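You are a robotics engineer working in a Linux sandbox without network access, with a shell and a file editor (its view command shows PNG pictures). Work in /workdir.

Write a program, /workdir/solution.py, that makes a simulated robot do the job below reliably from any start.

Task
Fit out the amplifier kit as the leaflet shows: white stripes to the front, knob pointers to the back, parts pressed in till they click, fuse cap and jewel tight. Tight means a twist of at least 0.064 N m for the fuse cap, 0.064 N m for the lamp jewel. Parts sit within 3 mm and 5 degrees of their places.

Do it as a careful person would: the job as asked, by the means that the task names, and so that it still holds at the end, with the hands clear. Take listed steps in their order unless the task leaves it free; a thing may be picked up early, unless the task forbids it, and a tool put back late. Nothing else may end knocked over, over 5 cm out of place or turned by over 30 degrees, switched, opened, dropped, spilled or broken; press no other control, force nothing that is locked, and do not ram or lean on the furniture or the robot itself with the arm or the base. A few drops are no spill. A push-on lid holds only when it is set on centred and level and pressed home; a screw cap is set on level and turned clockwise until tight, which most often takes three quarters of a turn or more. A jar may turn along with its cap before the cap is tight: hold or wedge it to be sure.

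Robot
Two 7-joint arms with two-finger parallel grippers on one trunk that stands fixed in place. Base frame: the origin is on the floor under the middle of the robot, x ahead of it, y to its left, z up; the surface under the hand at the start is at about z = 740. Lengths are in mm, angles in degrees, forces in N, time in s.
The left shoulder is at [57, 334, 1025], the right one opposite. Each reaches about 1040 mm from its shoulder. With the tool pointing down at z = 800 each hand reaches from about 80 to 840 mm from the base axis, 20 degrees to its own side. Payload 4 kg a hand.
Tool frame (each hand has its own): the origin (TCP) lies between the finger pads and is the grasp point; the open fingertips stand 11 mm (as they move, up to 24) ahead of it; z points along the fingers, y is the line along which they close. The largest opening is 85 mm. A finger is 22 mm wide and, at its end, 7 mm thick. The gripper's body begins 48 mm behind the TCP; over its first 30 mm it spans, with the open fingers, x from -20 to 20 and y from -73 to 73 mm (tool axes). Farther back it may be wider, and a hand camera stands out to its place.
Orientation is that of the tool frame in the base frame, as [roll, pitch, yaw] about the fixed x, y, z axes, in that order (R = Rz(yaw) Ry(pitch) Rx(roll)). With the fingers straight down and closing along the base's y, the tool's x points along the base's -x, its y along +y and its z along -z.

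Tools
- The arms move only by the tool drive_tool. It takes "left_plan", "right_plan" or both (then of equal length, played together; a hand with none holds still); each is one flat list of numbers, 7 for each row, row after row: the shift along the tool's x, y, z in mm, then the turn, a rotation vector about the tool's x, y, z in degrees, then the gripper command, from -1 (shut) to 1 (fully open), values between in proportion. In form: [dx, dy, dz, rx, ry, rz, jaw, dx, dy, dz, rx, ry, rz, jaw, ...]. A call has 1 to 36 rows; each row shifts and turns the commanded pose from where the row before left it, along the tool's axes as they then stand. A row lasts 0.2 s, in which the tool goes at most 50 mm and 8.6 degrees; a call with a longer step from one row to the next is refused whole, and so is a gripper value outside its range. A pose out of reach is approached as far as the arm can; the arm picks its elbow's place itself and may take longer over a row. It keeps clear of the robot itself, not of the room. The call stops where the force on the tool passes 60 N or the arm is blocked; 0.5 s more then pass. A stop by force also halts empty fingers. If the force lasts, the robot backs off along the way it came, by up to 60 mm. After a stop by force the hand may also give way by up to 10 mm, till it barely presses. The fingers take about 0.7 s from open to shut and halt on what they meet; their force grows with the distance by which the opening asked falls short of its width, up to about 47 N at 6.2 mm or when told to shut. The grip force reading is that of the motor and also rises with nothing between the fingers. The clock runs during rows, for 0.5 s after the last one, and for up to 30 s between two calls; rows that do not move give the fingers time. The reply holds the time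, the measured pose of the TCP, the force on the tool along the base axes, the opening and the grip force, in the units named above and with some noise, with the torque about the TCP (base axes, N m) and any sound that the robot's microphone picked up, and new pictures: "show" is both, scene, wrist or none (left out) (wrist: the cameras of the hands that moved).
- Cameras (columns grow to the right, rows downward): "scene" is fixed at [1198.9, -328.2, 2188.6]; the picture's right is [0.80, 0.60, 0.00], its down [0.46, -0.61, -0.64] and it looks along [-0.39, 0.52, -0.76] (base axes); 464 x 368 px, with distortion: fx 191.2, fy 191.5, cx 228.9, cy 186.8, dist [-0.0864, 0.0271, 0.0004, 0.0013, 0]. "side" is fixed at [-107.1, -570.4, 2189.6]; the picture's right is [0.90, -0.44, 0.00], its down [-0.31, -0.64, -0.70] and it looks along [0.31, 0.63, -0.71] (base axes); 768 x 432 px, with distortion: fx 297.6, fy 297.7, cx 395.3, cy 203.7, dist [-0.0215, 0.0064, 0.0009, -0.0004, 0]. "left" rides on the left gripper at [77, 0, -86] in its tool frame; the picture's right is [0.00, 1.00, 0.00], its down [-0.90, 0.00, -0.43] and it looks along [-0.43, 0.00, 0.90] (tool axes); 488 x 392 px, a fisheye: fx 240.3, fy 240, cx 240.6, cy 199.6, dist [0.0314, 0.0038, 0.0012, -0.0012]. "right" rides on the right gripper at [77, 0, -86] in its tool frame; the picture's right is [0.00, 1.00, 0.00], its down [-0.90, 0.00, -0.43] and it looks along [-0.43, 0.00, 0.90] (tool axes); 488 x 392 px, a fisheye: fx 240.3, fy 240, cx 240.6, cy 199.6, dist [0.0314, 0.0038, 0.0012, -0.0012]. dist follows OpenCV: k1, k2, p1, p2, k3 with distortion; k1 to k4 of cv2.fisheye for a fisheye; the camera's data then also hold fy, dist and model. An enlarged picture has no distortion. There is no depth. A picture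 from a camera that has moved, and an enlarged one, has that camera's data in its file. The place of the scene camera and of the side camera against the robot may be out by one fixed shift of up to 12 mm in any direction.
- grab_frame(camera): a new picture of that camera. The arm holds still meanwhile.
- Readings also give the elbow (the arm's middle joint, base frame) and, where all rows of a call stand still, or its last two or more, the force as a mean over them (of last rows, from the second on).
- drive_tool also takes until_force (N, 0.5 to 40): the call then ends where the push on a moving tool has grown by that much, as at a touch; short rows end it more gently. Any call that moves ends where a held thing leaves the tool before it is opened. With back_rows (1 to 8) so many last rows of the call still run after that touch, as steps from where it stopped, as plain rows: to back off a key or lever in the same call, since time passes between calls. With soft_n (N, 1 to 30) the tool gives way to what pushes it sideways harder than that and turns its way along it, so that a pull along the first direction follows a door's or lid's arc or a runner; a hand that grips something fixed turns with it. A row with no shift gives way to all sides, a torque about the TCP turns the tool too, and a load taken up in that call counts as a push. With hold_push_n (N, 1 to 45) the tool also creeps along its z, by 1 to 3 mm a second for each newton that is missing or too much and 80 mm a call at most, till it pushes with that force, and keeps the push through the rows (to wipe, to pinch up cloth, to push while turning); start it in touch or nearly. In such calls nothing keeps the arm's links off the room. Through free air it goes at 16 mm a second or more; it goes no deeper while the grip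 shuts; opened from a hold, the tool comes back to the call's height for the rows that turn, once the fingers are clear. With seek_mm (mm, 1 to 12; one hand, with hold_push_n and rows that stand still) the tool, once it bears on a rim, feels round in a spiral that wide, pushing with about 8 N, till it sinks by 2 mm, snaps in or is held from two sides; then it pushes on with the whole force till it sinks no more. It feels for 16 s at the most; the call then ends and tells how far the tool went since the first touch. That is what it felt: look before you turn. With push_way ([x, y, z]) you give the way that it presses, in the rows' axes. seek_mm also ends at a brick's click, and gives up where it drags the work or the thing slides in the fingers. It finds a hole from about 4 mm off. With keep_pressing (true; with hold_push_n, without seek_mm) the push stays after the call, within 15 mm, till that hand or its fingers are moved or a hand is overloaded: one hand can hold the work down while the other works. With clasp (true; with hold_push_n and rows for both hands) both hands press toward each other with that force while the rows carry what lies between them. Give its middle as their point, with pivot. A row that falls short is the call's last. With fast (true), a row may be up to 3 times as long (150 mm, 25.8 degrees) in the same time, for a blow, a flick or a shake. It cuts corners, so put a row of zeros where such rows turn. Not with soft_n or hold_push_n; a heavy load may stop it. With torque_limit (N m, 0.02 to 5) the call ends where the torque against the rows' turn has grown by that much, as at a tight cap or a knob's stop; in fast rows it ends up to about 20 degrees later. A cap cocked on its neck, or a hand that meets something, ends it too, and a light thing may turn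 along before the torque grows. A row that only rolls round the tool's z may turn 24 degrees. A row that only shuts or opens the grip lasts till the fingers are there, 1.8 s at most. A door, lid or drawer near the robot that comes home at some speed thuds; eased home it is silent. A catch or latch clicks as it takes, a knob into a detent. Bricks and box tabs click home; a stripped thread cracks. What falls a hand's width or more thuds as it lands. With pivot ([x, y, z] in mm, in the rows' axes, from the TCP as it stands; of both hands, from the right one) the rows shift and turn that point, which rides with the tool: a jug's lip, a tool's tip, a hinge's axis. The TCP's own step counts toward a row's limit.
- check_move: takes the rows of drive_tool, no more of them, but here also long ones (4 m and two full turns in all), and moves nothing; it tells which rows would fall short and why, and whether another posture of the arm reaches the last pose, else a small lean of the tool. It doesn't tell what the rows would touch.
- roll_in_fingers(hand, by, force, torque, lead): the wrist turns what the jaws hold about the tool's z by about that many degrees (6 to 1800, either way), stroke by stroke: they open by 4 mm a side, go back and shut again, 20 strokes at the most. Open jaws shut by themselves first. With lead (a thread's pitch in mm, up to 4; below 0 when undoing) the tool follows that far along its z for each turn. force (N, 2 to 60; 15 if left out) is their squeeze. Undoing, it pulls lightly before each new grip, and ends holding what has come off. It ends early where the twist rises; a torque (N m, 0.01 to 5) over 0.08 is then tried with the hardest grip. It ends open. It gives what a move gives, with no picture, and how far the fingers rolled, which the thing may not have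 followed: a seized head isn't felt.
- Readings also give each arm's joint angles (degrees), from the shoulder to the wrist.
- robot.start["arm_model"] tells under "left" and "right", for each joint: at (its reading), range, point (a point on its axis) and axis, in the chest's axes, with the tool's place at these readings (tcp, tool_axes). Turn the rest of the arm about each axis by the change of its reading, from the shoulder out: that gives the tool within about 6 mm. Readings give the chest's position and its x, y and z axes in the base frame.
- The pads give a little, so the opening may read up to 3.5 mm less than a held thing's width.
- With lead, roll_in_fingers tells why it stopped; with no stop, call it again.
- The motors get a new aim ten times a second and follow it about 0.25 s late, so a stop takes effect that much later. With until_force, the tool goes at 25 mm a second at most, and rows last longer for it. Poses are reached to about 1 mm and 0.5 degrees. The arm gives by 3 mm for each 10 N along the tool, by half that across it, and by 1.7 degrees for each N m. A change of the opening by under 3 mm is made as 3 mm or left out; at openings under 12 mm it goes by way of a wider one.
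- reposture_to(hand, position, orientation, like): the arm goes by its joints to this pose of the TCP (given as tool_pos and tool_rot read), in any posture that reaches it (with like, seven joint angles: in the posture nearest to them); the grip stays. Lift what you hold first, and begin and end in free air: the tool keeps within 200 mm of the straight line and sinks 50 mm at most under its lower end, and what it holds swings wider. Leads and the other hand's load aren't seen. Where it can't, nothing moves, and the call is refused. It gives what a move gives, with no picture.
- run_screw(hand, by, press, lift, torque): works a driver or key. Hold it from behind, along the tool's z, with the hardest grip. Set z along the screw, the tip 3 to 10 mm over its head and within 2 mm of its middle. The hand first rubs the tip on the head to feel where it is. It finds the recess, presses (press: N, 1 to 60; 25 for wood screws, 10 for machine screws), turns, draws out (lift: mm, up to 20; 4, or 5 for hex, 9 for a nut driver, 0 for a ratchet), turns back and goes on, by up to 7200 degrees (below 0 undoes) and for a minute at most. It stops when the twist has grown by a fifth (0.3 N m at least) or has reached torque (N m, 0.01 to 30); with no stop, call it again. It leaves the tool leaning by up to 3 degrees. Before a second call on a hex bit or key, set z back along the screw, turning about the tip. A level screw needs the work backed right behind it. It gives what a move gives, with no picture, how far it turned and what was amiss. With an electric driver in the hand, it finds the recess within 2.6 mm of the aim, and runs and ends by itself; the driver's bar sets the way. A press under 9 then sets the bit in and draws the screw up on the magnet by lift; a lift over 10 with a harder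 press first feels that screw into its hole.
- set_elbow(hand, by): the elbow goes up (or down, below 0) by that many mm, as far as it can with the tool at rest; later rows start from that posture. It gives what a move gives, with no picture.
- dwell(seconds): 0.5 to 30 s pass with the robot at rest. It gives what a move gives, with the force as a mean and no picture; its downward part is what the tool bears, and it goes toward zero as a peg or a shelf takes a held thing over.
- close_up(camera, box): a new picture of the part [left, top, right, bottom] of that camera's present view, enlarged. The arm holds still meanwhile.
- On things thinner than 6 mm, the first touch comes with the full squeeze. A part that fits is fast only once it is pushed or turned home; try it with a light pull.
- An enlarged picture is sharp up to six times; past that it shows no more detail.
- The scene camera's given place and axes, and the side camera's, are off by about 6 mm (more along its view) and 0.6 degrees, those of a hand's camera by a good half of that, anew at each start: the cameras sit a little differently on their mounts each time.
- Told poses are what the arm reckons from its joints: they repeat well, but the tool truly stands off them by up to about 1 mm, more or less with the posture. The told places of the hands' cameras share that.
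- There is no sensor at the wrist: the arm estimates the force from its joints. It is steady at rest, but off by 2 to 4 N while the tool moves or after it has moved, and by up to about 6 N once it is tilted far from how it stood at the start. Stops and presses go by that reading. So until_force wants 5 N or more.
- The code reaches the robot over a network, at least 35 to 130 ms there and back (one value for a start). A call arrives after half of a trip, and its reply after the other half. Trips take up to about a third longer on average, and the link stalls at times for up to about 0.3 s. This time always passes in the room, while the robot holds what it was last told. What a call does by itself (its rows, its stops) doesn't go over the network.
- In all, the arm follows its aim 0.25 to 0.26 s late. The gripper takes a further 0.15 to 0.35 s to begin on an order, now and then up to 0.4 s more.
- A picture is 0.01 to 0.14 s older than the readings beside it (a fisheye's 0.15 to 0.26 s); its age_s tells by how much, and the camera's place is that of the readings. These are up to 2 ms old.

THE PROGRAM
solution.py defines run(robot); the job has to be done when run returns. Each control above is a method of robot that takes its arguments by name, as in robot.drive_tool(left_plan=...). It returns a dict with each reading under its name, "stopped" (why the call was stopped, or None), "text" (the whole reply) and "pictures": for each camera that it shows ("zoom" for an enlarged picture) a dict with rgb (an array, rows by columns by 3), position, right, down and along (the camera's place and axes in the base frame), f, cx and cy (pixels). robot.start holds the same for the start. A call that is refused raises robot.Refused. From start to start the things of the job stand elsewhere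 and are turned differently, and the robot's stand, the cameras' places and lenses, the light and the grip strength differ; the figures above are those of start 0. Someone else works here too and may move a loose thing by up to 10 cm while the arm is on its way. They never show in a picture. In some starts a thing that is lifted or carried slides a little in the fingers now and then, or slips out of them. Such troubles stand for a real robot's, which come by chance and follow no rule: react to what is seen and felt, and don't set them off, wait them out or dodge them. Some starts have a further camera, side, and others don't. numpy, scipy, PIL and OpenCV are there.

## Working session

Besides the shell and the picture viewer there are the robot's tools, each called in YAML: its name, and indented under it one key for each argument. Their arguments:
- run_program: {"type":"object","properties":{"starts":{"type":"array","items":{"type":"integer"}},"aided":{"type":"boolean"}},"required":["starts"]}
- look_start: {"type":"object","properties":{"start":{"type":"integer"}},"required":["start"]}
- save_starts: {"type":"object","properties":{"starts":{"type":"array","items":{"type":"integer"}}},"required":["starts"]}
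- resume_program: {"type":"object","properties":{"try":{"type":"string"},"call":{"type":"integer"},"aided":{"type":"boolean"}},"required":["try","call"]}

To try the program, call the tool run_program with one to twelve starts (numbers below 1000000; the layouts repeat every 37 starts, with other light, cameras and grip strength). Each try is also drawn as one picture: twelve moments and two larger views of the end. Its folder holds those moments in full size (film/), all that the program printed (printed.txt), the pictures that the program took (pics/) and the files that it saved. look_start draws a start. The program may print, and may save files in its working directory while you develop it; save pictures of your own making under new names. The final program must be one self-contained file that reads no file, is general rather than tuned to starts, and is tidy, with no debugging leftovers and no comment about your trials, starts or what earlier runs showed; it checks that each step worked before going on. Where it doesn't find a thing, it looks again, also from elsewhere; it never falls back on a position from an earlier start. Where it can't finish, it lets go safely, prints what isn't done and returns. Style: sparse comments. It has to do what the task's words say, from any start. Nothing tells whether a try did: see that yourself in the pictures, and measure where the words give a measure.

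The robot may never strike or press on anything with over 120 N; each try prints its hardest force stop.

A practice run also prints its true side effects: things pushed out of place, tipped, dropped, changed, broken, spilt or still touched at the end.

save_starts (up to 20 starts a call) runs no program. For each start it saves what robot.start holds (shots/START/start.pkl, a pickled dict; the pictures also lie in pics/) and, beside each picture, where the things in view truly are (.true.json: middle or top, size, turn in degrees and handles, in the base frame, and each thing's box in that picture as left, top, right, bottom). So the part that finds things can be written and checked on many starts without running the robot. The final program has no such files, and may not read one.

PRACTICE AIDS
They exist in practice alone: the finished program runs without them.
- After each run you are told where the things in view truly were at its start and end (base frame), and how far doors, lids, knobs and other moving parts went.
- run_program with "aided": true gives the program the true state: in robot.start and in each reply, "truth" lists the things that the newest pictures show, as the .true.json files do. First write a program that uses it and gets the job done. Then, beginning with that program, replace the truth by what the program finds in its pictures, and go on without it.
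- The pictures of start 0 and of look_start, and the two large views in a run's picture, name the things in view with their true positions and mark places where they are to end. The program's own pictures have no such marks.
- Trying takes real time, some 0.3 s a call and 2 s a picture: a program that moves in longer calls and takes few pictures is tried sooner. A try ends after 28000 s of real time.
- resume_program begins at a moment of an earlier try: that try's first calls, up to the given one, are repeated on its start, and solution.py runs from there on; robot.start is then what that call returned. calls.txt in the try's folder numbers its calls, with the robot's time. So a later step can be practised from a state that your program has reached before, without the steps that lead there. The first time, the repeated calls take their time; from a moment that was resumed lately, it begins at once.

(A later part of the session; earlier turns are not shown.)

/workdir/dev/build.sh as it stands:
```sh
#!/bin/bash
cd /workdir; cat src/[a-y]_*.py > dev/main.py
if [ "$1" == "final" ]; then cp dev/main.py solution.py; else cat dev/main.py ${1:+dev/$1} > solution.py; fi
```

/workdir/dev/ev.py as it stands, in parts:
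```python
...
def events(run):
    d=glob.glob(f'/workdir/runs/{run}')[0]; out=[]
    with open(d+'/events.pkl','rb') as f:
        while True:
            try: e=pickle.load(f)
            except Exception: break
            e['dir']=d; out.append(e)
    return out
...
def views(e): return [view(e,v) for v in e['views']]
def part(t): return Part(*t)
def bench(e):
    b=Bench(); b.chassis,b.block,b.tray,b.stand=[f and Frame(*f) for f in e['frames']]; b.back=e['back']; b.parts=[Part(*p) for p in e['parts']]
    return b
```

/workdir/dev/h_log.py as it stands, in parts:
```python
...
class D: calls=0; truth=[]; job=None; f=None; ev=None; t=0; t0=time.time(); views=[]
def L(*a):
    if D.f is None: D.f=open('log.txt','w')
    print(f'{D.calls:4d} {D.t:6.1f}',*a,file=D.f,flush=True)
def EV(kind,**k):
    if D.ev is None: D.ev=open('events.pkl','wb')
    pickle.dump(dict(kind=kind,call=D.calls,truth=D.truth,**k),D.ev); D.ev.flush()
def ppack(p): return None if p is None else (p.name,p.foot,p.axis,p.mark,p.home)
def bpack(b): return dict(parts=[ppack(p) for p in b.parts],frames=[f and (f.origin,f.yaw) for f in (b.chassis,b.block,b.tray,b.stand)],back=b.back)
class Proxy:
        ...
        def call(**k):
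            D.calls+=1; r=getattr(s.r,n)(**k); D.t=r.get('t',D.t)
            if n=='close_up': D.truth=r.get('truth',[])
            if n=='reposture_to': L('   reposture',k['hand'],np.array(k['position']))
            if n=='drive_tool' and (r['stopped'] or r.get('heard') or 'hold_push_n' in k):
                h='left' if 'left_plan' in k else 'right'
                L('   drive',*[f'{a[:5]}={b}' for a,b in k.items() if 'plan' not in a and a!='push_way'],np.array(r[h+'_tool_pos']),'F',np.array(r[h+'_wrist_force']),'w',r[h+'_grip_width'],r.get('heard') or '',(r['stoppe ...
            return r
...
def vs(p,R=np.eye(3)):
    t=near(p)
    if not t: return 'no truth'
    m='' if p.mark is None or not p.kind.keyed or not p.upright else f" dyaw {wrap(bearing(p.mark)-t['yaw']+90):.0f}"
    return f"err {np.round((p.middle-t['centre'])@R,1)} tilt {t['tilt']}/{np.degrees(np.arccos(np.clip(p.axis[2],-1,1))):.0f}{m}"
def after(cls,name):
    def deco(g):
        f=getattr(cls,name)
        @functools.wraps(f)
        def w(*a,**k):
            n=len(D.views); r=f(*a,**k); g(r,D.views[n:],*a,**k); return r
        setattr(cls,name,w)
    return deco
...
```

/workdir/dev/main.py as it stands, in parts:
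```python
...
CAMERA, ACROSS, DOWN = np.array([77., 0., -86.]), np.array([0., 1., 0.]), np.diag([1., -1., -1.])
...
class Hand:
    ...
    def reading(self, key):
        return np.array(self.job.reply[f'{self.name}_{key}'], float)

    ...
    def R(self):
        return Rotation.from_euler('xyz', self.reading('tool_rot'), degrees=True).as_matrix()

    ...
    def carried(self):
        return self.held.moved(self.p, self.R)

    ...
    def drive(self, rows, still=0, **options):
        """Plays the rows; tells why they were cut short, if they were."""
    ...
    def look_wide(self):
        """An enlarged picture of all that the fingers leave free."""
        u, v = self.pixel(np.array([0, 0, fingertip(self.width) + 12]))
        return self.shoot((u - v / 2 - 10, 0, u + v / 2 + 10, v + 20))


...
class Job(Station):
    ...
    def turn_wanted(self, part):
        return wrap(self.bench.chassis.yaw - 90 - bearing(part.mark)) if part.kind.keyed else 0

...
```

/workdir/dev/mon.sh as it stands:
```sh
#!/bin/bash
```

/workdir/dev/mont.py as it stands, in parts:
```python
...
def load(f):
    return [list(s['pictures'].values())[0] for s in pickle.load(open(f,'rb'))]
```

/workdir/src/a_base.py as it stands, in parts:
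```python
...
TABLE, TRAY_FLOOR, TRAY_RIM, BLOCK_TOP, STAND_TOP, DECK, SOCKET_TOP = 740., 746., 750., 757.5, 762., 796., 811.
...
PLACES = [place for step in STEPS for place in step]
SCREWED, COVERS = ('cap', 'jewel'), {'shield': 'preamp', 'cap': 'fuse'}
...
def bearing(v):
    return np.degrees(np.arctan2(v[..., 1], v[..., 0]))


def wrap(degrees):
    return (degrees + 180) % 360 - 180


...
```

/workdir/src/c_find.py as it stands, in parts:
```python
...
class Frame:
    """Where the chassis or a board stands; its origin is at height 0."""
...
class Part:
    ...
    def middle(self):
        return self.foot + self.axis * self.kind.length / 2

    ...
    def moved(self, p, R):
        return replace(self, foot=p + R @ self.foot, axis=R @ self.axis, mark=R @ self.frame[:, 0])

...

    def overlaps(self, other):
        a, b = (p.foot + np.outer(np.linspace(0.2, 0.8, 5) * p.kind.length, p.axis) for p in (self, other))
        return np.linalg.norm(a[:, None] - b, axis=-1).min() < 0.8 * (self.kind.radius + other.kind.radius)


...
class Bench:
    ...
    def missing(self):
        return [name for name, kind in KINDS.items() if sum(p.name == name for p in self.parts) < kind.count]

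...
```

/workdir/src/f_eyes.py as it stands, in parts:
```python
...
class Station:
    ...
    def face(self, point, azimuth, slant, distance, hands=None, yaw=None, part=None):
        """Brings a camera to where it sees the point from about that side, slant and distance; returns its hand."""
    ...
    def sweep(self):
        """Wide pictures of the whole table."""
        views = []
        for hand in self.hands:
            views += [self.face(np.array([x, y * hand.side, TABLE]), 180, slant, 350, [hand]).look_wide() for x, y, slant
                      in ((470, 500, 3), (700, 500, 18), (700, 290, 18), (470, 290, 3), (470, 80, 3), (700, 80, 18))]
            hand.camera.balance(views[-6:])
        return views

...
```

```bash
cd /workdir; cat dev/h_log.py dev/h_resume.py dev/ev.py dev/x_a.py dev/mon.sh dev/summ.py
```

```text
import pickle, time, traceback, functools, resource
np.set_printoptions(precision=2, suppress=True, linewidth=250)
NM={'rectifier valve':'rectifier','output valve':'output','plug-in capacitor':'capacitor','preamp valve':'preamp','valve shield':'shield','mains fuse':'fuse','control knob':'knob','fuse cap':'cap','lamp jewel':'jewel'}
class D: calls=0; truth=[]; job=None; f=None; ev=None; t=0; t0=time.time(); views=[]
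def L(*a):
    if D.f is None: D.f=open('log.txt','w')
    print(f'{D.calls:4d} {D.t:6.1f}',*a,file=D.f,flush=True)
def EV(kind,**k):
    if D.ev is None: D.ev=open('events.pkl','wb')
    pickle.dump(dict(kind=kind,call=D.calls,truth=D.truth,**k),D.ev); D.ev.flush()
def ppack(p): return None if p is None else (p.name,p.foot,p.axis,p.mark,p.home)
def bpack(b): return dict(parts=[ppack(p) for p in b.parts],frames=[f and (f.origin,f.yaw) for f in (b.chassis,b.block,b.tray,b.stand)],back=b.back)
class Proxy:
    def __init__(s,r): s.r=r; s.start=r.start; s.Refused=r.Refused
    def __getattr__(s,n):
        def call(**k):
            D.calls+=1; r=getattr(s.r,n)(**k); D.t=r.get('t',D.t)
            if n=='close_up': D.truth=r.get('truth',[])
            if n=='reposture_to': L('   reposture',k['hand'],np.array(k['position']))
            if n=='drive_tool' and (r['stopped'] or r.get('heard') or 'hold_push_n' in k):
                h='left' if 'left_plan' in k else 'right'
                L('   drive',*[f'{a[:5]}={b}' for a,b in k.items() if 'plan' not in a and a!='push_way'],np.array(r[h+'_tool_pos']),'F',np.array(r[h+'_wrist_force']),'w',r[h+'_grip_width'],r.get('heard') or '',(r['stopped'] or '').split(': ')[-1][:45])
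            return r
        return call
def near(p):
    c=[(np.linalg.norm(np.array(t['centre'])-p.middle),i) for i,t in enumerate(D.truth) if NM.get(t['name'])==p.name]
    return D.truth[min(c)[1]] if c and min(c)[0]<25 else None
def vs(p,R=np.eye(3)):
    t=near(p)
    if not t: return 'no truth'
    m='' if p.mark is None or not p.kind.keyed or not p.upright else f" dyaw {wrap(bearing(p.mark)-t['yaw']+90):.0f}"
    return f"err {np.round((p.middle-t['centre'])@R,1)} tilt {t['tilt']}/{np.degrees(np.arccos(np.clip(p.axis[2],-1,1))):.0f}{m}"
def after(cls,name):
    def deco(g):
        f=getattr(cls,name)
        @functools.wraps(f)
        def w(*a,**k):
            n=len(D.views); r=f(*a,**k); g(r,D.views[n:],*a,**k); return r
        setattr(cls,name,w)
    return deco
_shoot=Hand.shoot
def shoot(self,box):
    v=_shoot(self,box); D.views.append(dict(call=D.calls,hand=self.index,fix=self.camera.fix.copy(),cast=self.camera.cast.copy(),p=self.p,R=self.R,w=self.width)); return v
Hand.shoot=shoot
def log(self,*a): L(*a)
Job.log=log
def log_fit(self,part,fit,view): L('  reach',part.name,f'{fit.score:.2f}','moved',np.round(fit.middle-part.middle,1),vs(fit)); EV('reach',views=D.views[-1:],part=ppack(part),fit=ppack(fit),score=fit.score)
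Job.log_fit=log_fit
@after(Station,'survey')
def _(r,V,st):
    b=st.bench; L('survey',*[f'{f.origin[:2].round()}{f.yaw:.0f}' for f in (b.chassis,b.block,b.tray)],'missing',b.missing(),' '.join(f"{p.name[:3]}{'' if p.upright else '_L'}:{p.score:.2f}" for p in b.parts),'back',round(b.back),round(time.time()-D.t0))
    EV('survey',views=V,fixes=[(h.camera.fix,h.camera.cast) for h in st.hands],**bpack(b))
@after(Station,'examine')
def _(r,V,st,p): L(' examine',p.name,f'{p.score:.2f}->{r.score:.2f}',r.middle.round(1),r.axis,vs(r)); EV('examine',views=V,guess=ppack(p),part=ppack(r),score=r.score)
_se=Station.search
def se(st,views,*a): EV('search',views=D.views[-len(views):],args=a,**bpack(st.bench)); L(' search',st.bench.missing(),len(views)); return _se(st,views,*a)
Station.search=se
@after(Station,'find_mark')
def _(r,V,st,p): L(' mark',p.name,r,len(V),vs(p)); EV('mark',views=V,part=ppack(p))
@after(Station,'check_chassis')
def _(r,V,st): L(' chassis',st.bench.chassis)
@after(Job,'choose')
def _(r,V,st,t): p,l=r; L('LEG',t.home,'LR'[l.hand],l.hold[:2],'spin',l.spin,f'cost {l.cost:.0f}','home' if l.goal.home else f'stop {l.goal.foot.round()} {l.goal.axis}'); EV('leg',part=ppack(p),goal=ppack(l.goal),**bpack(st.bench))
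@after(Job,'take')
def _(r,V,st,h,p,*a): L('  took w',h.width,'off',st.offset,vs(h.carried,h.R)); EV('took',views=V[-1:],held=ppack(h.held))
_ch=Job.check_hold
def ch(st,h):
    was=replace(h.held); r=_ch(st,h); L('  hold w',h.width,r,'slide',round((h.held.foot-was.foot)@was.axis,1),'was',vs(was.moved(h.p,h.R),h.R),'| now',vs(h.carried,h.R)); EV('hold',views=D.views[-1:],held=ppack(was),now=ppack(h.held)); return r
Job.check_hold=ch
@after(Job,'aim')
def _(r,V,st,h,g): L('  aim',(r.foot-g.foot)[:2]); EV('aim',views=V,goal=ppack(g))
@after(Job,'set_in')
def _(r,V,st,h,g): L('  set_in',r,'off',(h.carried.foot-g.foot).round(1))
def look_back(st,h,g,tag):
    st.hover(h,h.p,h.R); h.look(g.middle,g.kind.length+40); L('  '+tag,g.name,g.fast,vs(g),round(time.time()-D.t0)); EV(tag,views=D.views[-1:],goal=ppack(g))
@after(Job,'put')
def _(r,V,st,h,g): look_back(st,h,st.bench.parts[-1],'put')
@after(Job,'screw')
def _(r,V,st,g): look_back(st,min(st.hands,key=lambda h:np.linalg.norm(h.p-g.foot)),g,'screwed')
_rec=Job.recover
def rec(st):
    L('TROUBLE',traceback.format_exc().strip().split('\n')[-1].split('Trouble: ')[-1]); _rec(st)
Job.recover=rec
_run=run
def run(robot):
    try: _run(Proxy(robot))
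    except BaseException: L(traceback.format_exc()); print(traceback.format_exc()[-200:])
    L('end',round(time.time()-D.t0),'cpu',round(time.process_time()),'MB',resource.getrusage(resource.RUSAGE_SELF).ru_maxrss//1000)

def resumed(robot, run, call):
    """Job restored from the last bench snapshot at or before that call."""
    r=Proxy(robot); start=dict(robot.dwell(seconds=0.5))
    start['pictures']={n: robot.grab_frame(camera=n)['pictures'][n] for n in ('left','right')}; r.start=start
    job=Job(r); evs=[]
    with open(f'/workdir/runs/{run}/events.pkl','rb') as f:
        while True:
            try: evs.append(pickle.load(f))
            except Exception: break
    for h,(fix,cast) in zip(job.hands,[e for e in evs if e['kind']=='survey'][0]['fixes']): h.camera.fix,h.camera.cast=fix,cast
    e=[e for e in evs if 'frames' in e and e['call']<=call][-1]; b=job.bench
    b.chassis,b.block,b.tray,b.stand=[f and Frame(*f) for f in e['frames']]; b.back=e['back']; b.parts=[Part(*p[:5],fast=bool(p[4])) for p in e['parts']]
    return job
import sys, json, pickle, glob, time
sys.path.insert(0,'/workdir/dev')
from mont import *
from main import *
from draw import draw
from tr import *
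from PIL import Image
np.set_printoptions(precision=2,suppress=True,linewidth=200)
def events(run):
    d=glob.glob(f'/workdir/runs/{run}')[0]; out=[]
    with open(d+'/events.pkl','rb') as f:
        while True:
            try: e=pickle.load(f)
            except Exception: break
            e['dir']=d; out.append(e)
    return out
@lru_cache(None)
def picmap(d):
    calls=[int(l.split()[0]) for l in open(d+'/calls.txt') if 'close_up' in l]
    pics=sorted(int(f.split('/')[-1].split('_')[0]) for f in glob.glob(d+'/pics/*_zoom.json'))
    return dict(zip(calls,pics))
def view(e,v=-1):
    if isinstance(v,int): v=e['views'][v]
    b=f"{e['dir']}/pics/{picmap(e['dir'])[v['call']]:03d}_zoom"
    j=json.load(open(b+'.json')); pic={k:(np.array(x) if isinstance(x,list) else x) for k,x in j.items()}
    pic['rgb']=np.array(Image.open(b+'.png').convert('RGB'))
    c=Camera(); c.fix=v['fix']; c.cast=v['cast']
    w=View(pic,c); w.p,w.R,w.w,w.hand,w.call=v['p'],v['R'],v['w'],v['hand'],v['call']
    return w
def views(e): return [view(e,v) for v in e['views']]
def part(t): return Part(*t)
def bench(e):
    b=Bench(); b.chassis,b.block,b.tray,b.stand=[f and Frame(*f) for f in e['frames']]; b.back=e['back']; b.parts=[Part(*p) for p in e['parts']]
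    return b

def run(robot):
    job=resumed(robot,'026_start0',526); b=job.bench; h=job.hands[0]
    part=[p for p in b.parts if p.home==('preamp',90,-4)][0]
    def st(tag):
        L(tag,h.p,'F',h.reading('wrist_force'),'w',h.width,job.heard); job.heard=''
    def probe(a,axis=1):
        P=[];F=[]; d=h.R[:,axis]
        for k in (a,-2*a,a):
            h.drive([np.eye(6)[axis]*k],2); P.append(h.p@d); F.append(h.reading('wrist_force')@d)
        L('probe',a,axis,'travel',round(P[0]-P[1],2),'F',np.array(F),job.heard); job.heard=''
    def dz(z): h.drive([np.r_[z*UP@h.R,0,0,0]],2); st(f'dz {z}')
    R=h.R; h.opening=35
    h.move(np.array([553.8,-68.1,857.]),R,until_force=8); h.grip(0); st('grip'); p=h.p
    h.move(part.foot+rot(UP,8)@(p-part.foot),rot(UP,8)@R); R=h.R; p=h.p
    job.push(h,45); st('pushed'); dz(-2); dz(-2); dz(-2); dz(10); dz(10); dz(10); dz(10); dz(10); dz(10)
    h.settle(p+25*UP,R); probe(4); h.settle(p+25*UP+np.r_[0,7,0],R)
    h.move(h.p-30*UP,stride=2.5,until_force=8); st('rim'); h.drive([],2); st('still'); dz(1.5); probe(4); probe(4,0)
    h.settle(p+25*UP,R); h.move(h.p-35*UP,stride=2.5,until_force=8); st('in'); dz(1.5); probe(4); probe(4,0)
    job.push(h,10,seek_mm=3); st('seek'); dz(1.5); dz(3); dz(3)
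    job.push(h,30); st('pushed'); h.grip(35); st('open'); h.move(h.p+80*UP,stride=12); st('up')
#!/bin/bash
from truth import truth
from collections import Counter
for s in range(37):
    T=truth(s)
    c=[t for t in T if t['name']=='amplifier chassis'][0]
    print(s,'chassis',c['centre'][:2],c['yaw'], dict(Counter(t['name'].split()[0][:4]+t['name'].split()[-1][:3] for t in T)))
    for t in T:
        if t is c: continue
        if t['tilt']>3 or t['foot_top_z'][0]<744: print('      ',t['name'],t['centre'],t['yaw'],t['tilt'],t['foot_top_z'])
```

```bash
cd /workdir; python3 - <<'E'
import re
p='src/c_find.py'; s=open(p).read()
s=s.replace("""    def overlaps(self, other):
        a, b =""","""    def overlaps(self, other):
        if self.upright and other.home and COVERS.get(self.name) == other.name:
            return False
        a, b =""")
open(p,'w').write(s)
s=open('dev/h_log.py').read()
head=s[:s.index("def log_fit")]
head=head.replace("def ppack(p): return None if p is None else (p.name,p.foot,p.axis,p.mark,p.home)","def ppack(p): return None if p is None else (p.name,p.foot,p.axis,p.mark,p.home,p.fast,p.score,p.failures)")
head=head.replace("if n=='close_up': D.truth=r.get('truth',[])","if n=='close_up': D.truth=r.get('truth',[])\n            if 'crack' in str(r.get('heard')) or 'thud' in str(r.get('heard')): L('!!!!',r.get('heard'))")
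tail='''def before(cls,name):
    def deco(g):
        f=getattr(cls,name)
        @functools.wraps(f)
        def w(*a,**k):
            g(*a,**k); return f(*a,**k)
        setattr(cls,name,w)
    return deco
def state(st,*a): EV('state',misses=[h.misses for h in st.hands],astray=st.astray,**bpack(st.bench))
for n in ('fetch','inspect','fasten','screw'): before(Job,n)(state)
@after(Station,'survey')
def _(r,V,st):
    b=st.bench; L('survey',*[f'{f.origin[:2].round()}{f.yaw:.0f}' for f in (b.chassis,b.block,b.tray)],'missing',b.missing(),' '.join(f"{p.name[:3]}{'' if p.upright else '_L'}:{p.score:.2f}" for p in b.parts),'back',round(b.back),round(time.time()-D.t0))
    EV('survey',views=V,fixes=[(h.camera.fix,h.camera.cast) for h in st.hands],**bpack(b))
@after(Station,'examine')
def _(r,V,st,p): L(' examine',p.name,f'{p.score:.2f}->{r.score:.2f}',r.middle.round(1),r.axis,vs(r)); EV('examine',views=V,guess=ppack(p),part=ppack(r),score=r.score)
@before(Station,'search')
def _(st,views,*a): EV('search',views=D.views[-len(views):],args=a,**bpack(st.bench)); L(' search',st.bench.missing(),len(views))
@after(Station,'find_mark')
def _(r,V,st,p): L(' mark',p.name,p.home and p.home[1:],len(V),vs(p),'' if p.mark is None or not p.home else f'wanted {st.turn_wanted(p):.1f}'); EV('mark',views=V,part=ppack(p))
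@after(Station,'check_chassis')
def _(r,V,st): L(' chassis',st.bench.chassis)
def leg(st,l):
    L('DRAG' if l.dragged else 'LEG',l.part.name,l.part.middle.round(),'LR'[l.hand],l.hold[:3],'spin',l.spin,f'cost {l.cost:.0f}',l.goal.home or f'stop {l.goal.foot.round()} {l.goal.axis}',round(time.time()-D.t0)); EV('leg',part=ppack(l.part),goal=ppack(l.goal),**bpack(st.bench))
before(Job,'carry')(leg); before(Job,'drag')(leg)
@before(Job,'fasten')
def _(st,p): L('FASTEN',p.home,p.fast)
@before(Job,'screw')
def _(st,p): L('SCREW',p.home)
_rf=Job.reach_for
def rf(st,h,p,hold,spin):
    global fitted
    f0=fitted
    def f(part,views,*a):
        fit=f0(part,views,*a); L('  reach',part.name,f'{fit.score:.2f}','moved',np.round(fit.middle-part.middle,1),vs(fit)); EV('reach',views=D.views[-1:],part=ppack(part),fit=ppack(fit),score=fit.score); return fit
    fitted=f
    try: return _rf(st,h,p,hold,spin)
    finally: fitted=f0
Job.reach_for=rf
@after(Job,'take')
def _(r,V,st,h,p,*a): L('  took w',h.width)
_ch=Job.check_hold
def ch(st,h):
    was=replace(h.held); n=len(D.views); _ch(st,h)
    if len(D.views)>n: L('  hold w',h.width,'was',vs(was.moved(h.p,h.R),h.R),'| turned',round(wrap(bearing(h.carried.mark)-bearing(was.moved(h.p,h.R).mark)),1)); EV('hold',views=D.views[-1:],held=ppack(was),now=ppack(h.held))
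Job.check_hold=ch
_aim=Job.aim
def aim(st,h,g):
    n=len(h.misses); r=_aim(st,h,g); L('  aim',(r.foot-g.foot)[:2],'fresh',len(h.misses)-n,vs(h.carried,h.R)); EV('aim',views=D.views[-1:],goal=ppack(g),held=ppack(h.held)); return r
Job.aim=aim
_si=Job.set_in
def si(st,h,g,*a):
    was=replace(h.held); r=_si(st,h,g,*a); L('  set_in',r,'off',(was.moved(h.p,h.R).foot-g.foot).round(1)); return r
Job.set_in=si
def caught(self):
    across, ends, F = self.R[:, 1], [], []
    for step in (4, -8, 4):
        self.drive([np.r_[step * ACROSS, 0, 0, 0]], 2)
        ends.append(self.p @ across); F.append(self.reading('wrist_force')@across)
    L('  probe',round(ends[0]-ends[1],1),np.array(F))
    return ends[0] - ends[1] < 5
Hand.is_caught=caught
@before(Job,'recover')
def _(st): L('RECOVER')
_print=print
def print(*a,**k):
    if 'file' not in k: L('SAID',*a)
    _print(*a,**k)
@after(Job,'fit')
def _(r,V,st,place): L('DONE' if r else 'FAILED',place)
_run=run
def run(robot):
    try: _run(Proxy(robot))
    except BaseException: L(traceback.format_exc()); _print(traceback.format_exc()[-200:])
    L('end',round(time.time()-D.t0),'cpu',round(time.process_time()),'MB',resource.getrusage(resource.RUSAGE_SELF).ru_maxrss//1000)
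'''
open('dev/h_log.py','w').write(head+tail)
open('dev/h_resume.py','w').write('''
def restore(job, run, call):
    """Restores the job from the last snapshot at or before that call."""
    evs=[]
    with open(f'/workdir/runs/{run}/events.pkl','rb') as f:
        while True:
            try: evs.append(pickle.load(f))
            except Exception: break
    s=[e for e in evs if e['kind']=='survey'][0]
    for h,(fix,cast) in zip(job.hands,s['fixes']): h.camera.fix,h.camera.cast=fix,cast
    e=[e for e in evs if e['kind']=='state' and e['call']<=call][-1]; b=job.bench
    b.chassis,b.block,b.tray,b.stand=[f and Frame(*f) for f in e['frames']]; b.back=e['back']; b.parts=[Part(*p) for p in e['parts']]
    for h,m in zip(job.hands,e['misses']): h.misses=m
    job.astray=e['astray']; D.calls=call+3
    EV('survey',views=[],fixes=s['fixes'],**bpack(b))
def resume(run_name, call, places=None):
    global run, PLACES
    Job.survey=lambda job: restore(job,run_name,call)
    if places:
        fit=Job.fit
        Job.fit=lambda job,place: fit(job,place) if places(place) else True
    inner=run
    class Start:
        def __init__(s,r):
            s.r=r; s.start=dict(r.dwell(seconds=0.5)); s.start['pictures']={n: r.grab_frame(camera=n)['pictures'][n] for n in ('left','right')}
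        def __getattr__(s,n): return getattr(s.r,n)
    run=lambda robot: inner(Start(robot))
''')
E
dev/build.sh h_log.py; python3 -c "import solution" && awk 'length>120{print FILENAME": "FNR}' src/*.py; cat dev/fake.py | head -50; df -h /workdir | tail -1; free -m; nproc
```

```text
src/f_eyes.py: 63
import numpy as np, pickle
from scipy.spatial.transform import Rotation
class Fake:
    class Refused(Exception): pass
    def __init__(s,n):
        s.start=pickle.load(open(f'/workdir/shots/{n}/start.pkl','rb')); s.r=dict(s.start); s.rows=0
    def drive_tool(s,**k):
        r=dict(s.r)
        for h in ('left','right'):
            if h+'_plan' in k:
                p=np.array(r[h+'_tool_pos']); R=Rotation.from_euler('xyz',r[h+'_tool_rot'],degrees=True).as_matrix()
                rows=np.reshape(k[h+'_plan'],(-1,7)); assert len(rows)<=36; s.rows+=len(rows)
                for w in rows:
                    assert np.linalg.norm(w[:3])<=50 and (np.linalg.norm(w[3:6])<=8.6), w
                    p=p+R@w[:3]; R=R@Rotation.from_rotvec(w[3:6],degrees=True).as_matrix()
                r[h+'_tool_pos']=p; r[h+'_tool_rot']=Rotation.from_matrix(R).as_euler('xyz',degrees=True); r[h+'_grip_width']=(w[6]+1)*42.5
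        r['stopped']=None; s.r=r; return r
    def check_move(s,**k):
        assert all(len(v)<=36*7 for v in k.values()); return {'text':'every row is in reach'}
    def close_up(s,camera,box): print(camera,box,np.round(s.r[camera+'_tool_pos']),np.round(s.r[camera+'_tool_rot']),s.rows); return {'pictures':{'zoom':s.start['pictures'][camera]}}
/dev/vda        252G  2.7G   79G   4% /
               total        used        free      shared  buff/cache   available
Mem:            3984         376        3483          13         364        3608
Swap:              0           0           0
2
```

```bash
cd /workdir; python3 - <<'E'
p='src/f_eyes.py'; s=open(p).read()
s=s.replace("""        for hand in self.hands:
            views += [self.face(np.array([x, y * hand.side, TABLE]), 180, slant, 350, [hand]).look_wide() for x, y, slant
                      in ((470, 500, 3), (700, 500, 18), (700, 290, 18), (470, 290, 3), (470, 80, 3), (700, 80, 18))]
""","""        for hand in self.hands:
            for x, y in ((470, 500), (700, 500), (700, 290), (470, 290), (470, 80), (700, 80)):
                point = np.array([x, y * hand.side, TABLE])
                views.append(self.face(point, 180, 18 if x > 600 else 3, 350, [hand]).look_wide())
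""")
open(p,'w').write(s)
E
dev/build.sh h_log.py; python3 -c "import solution"
```

```text
(no output)
```

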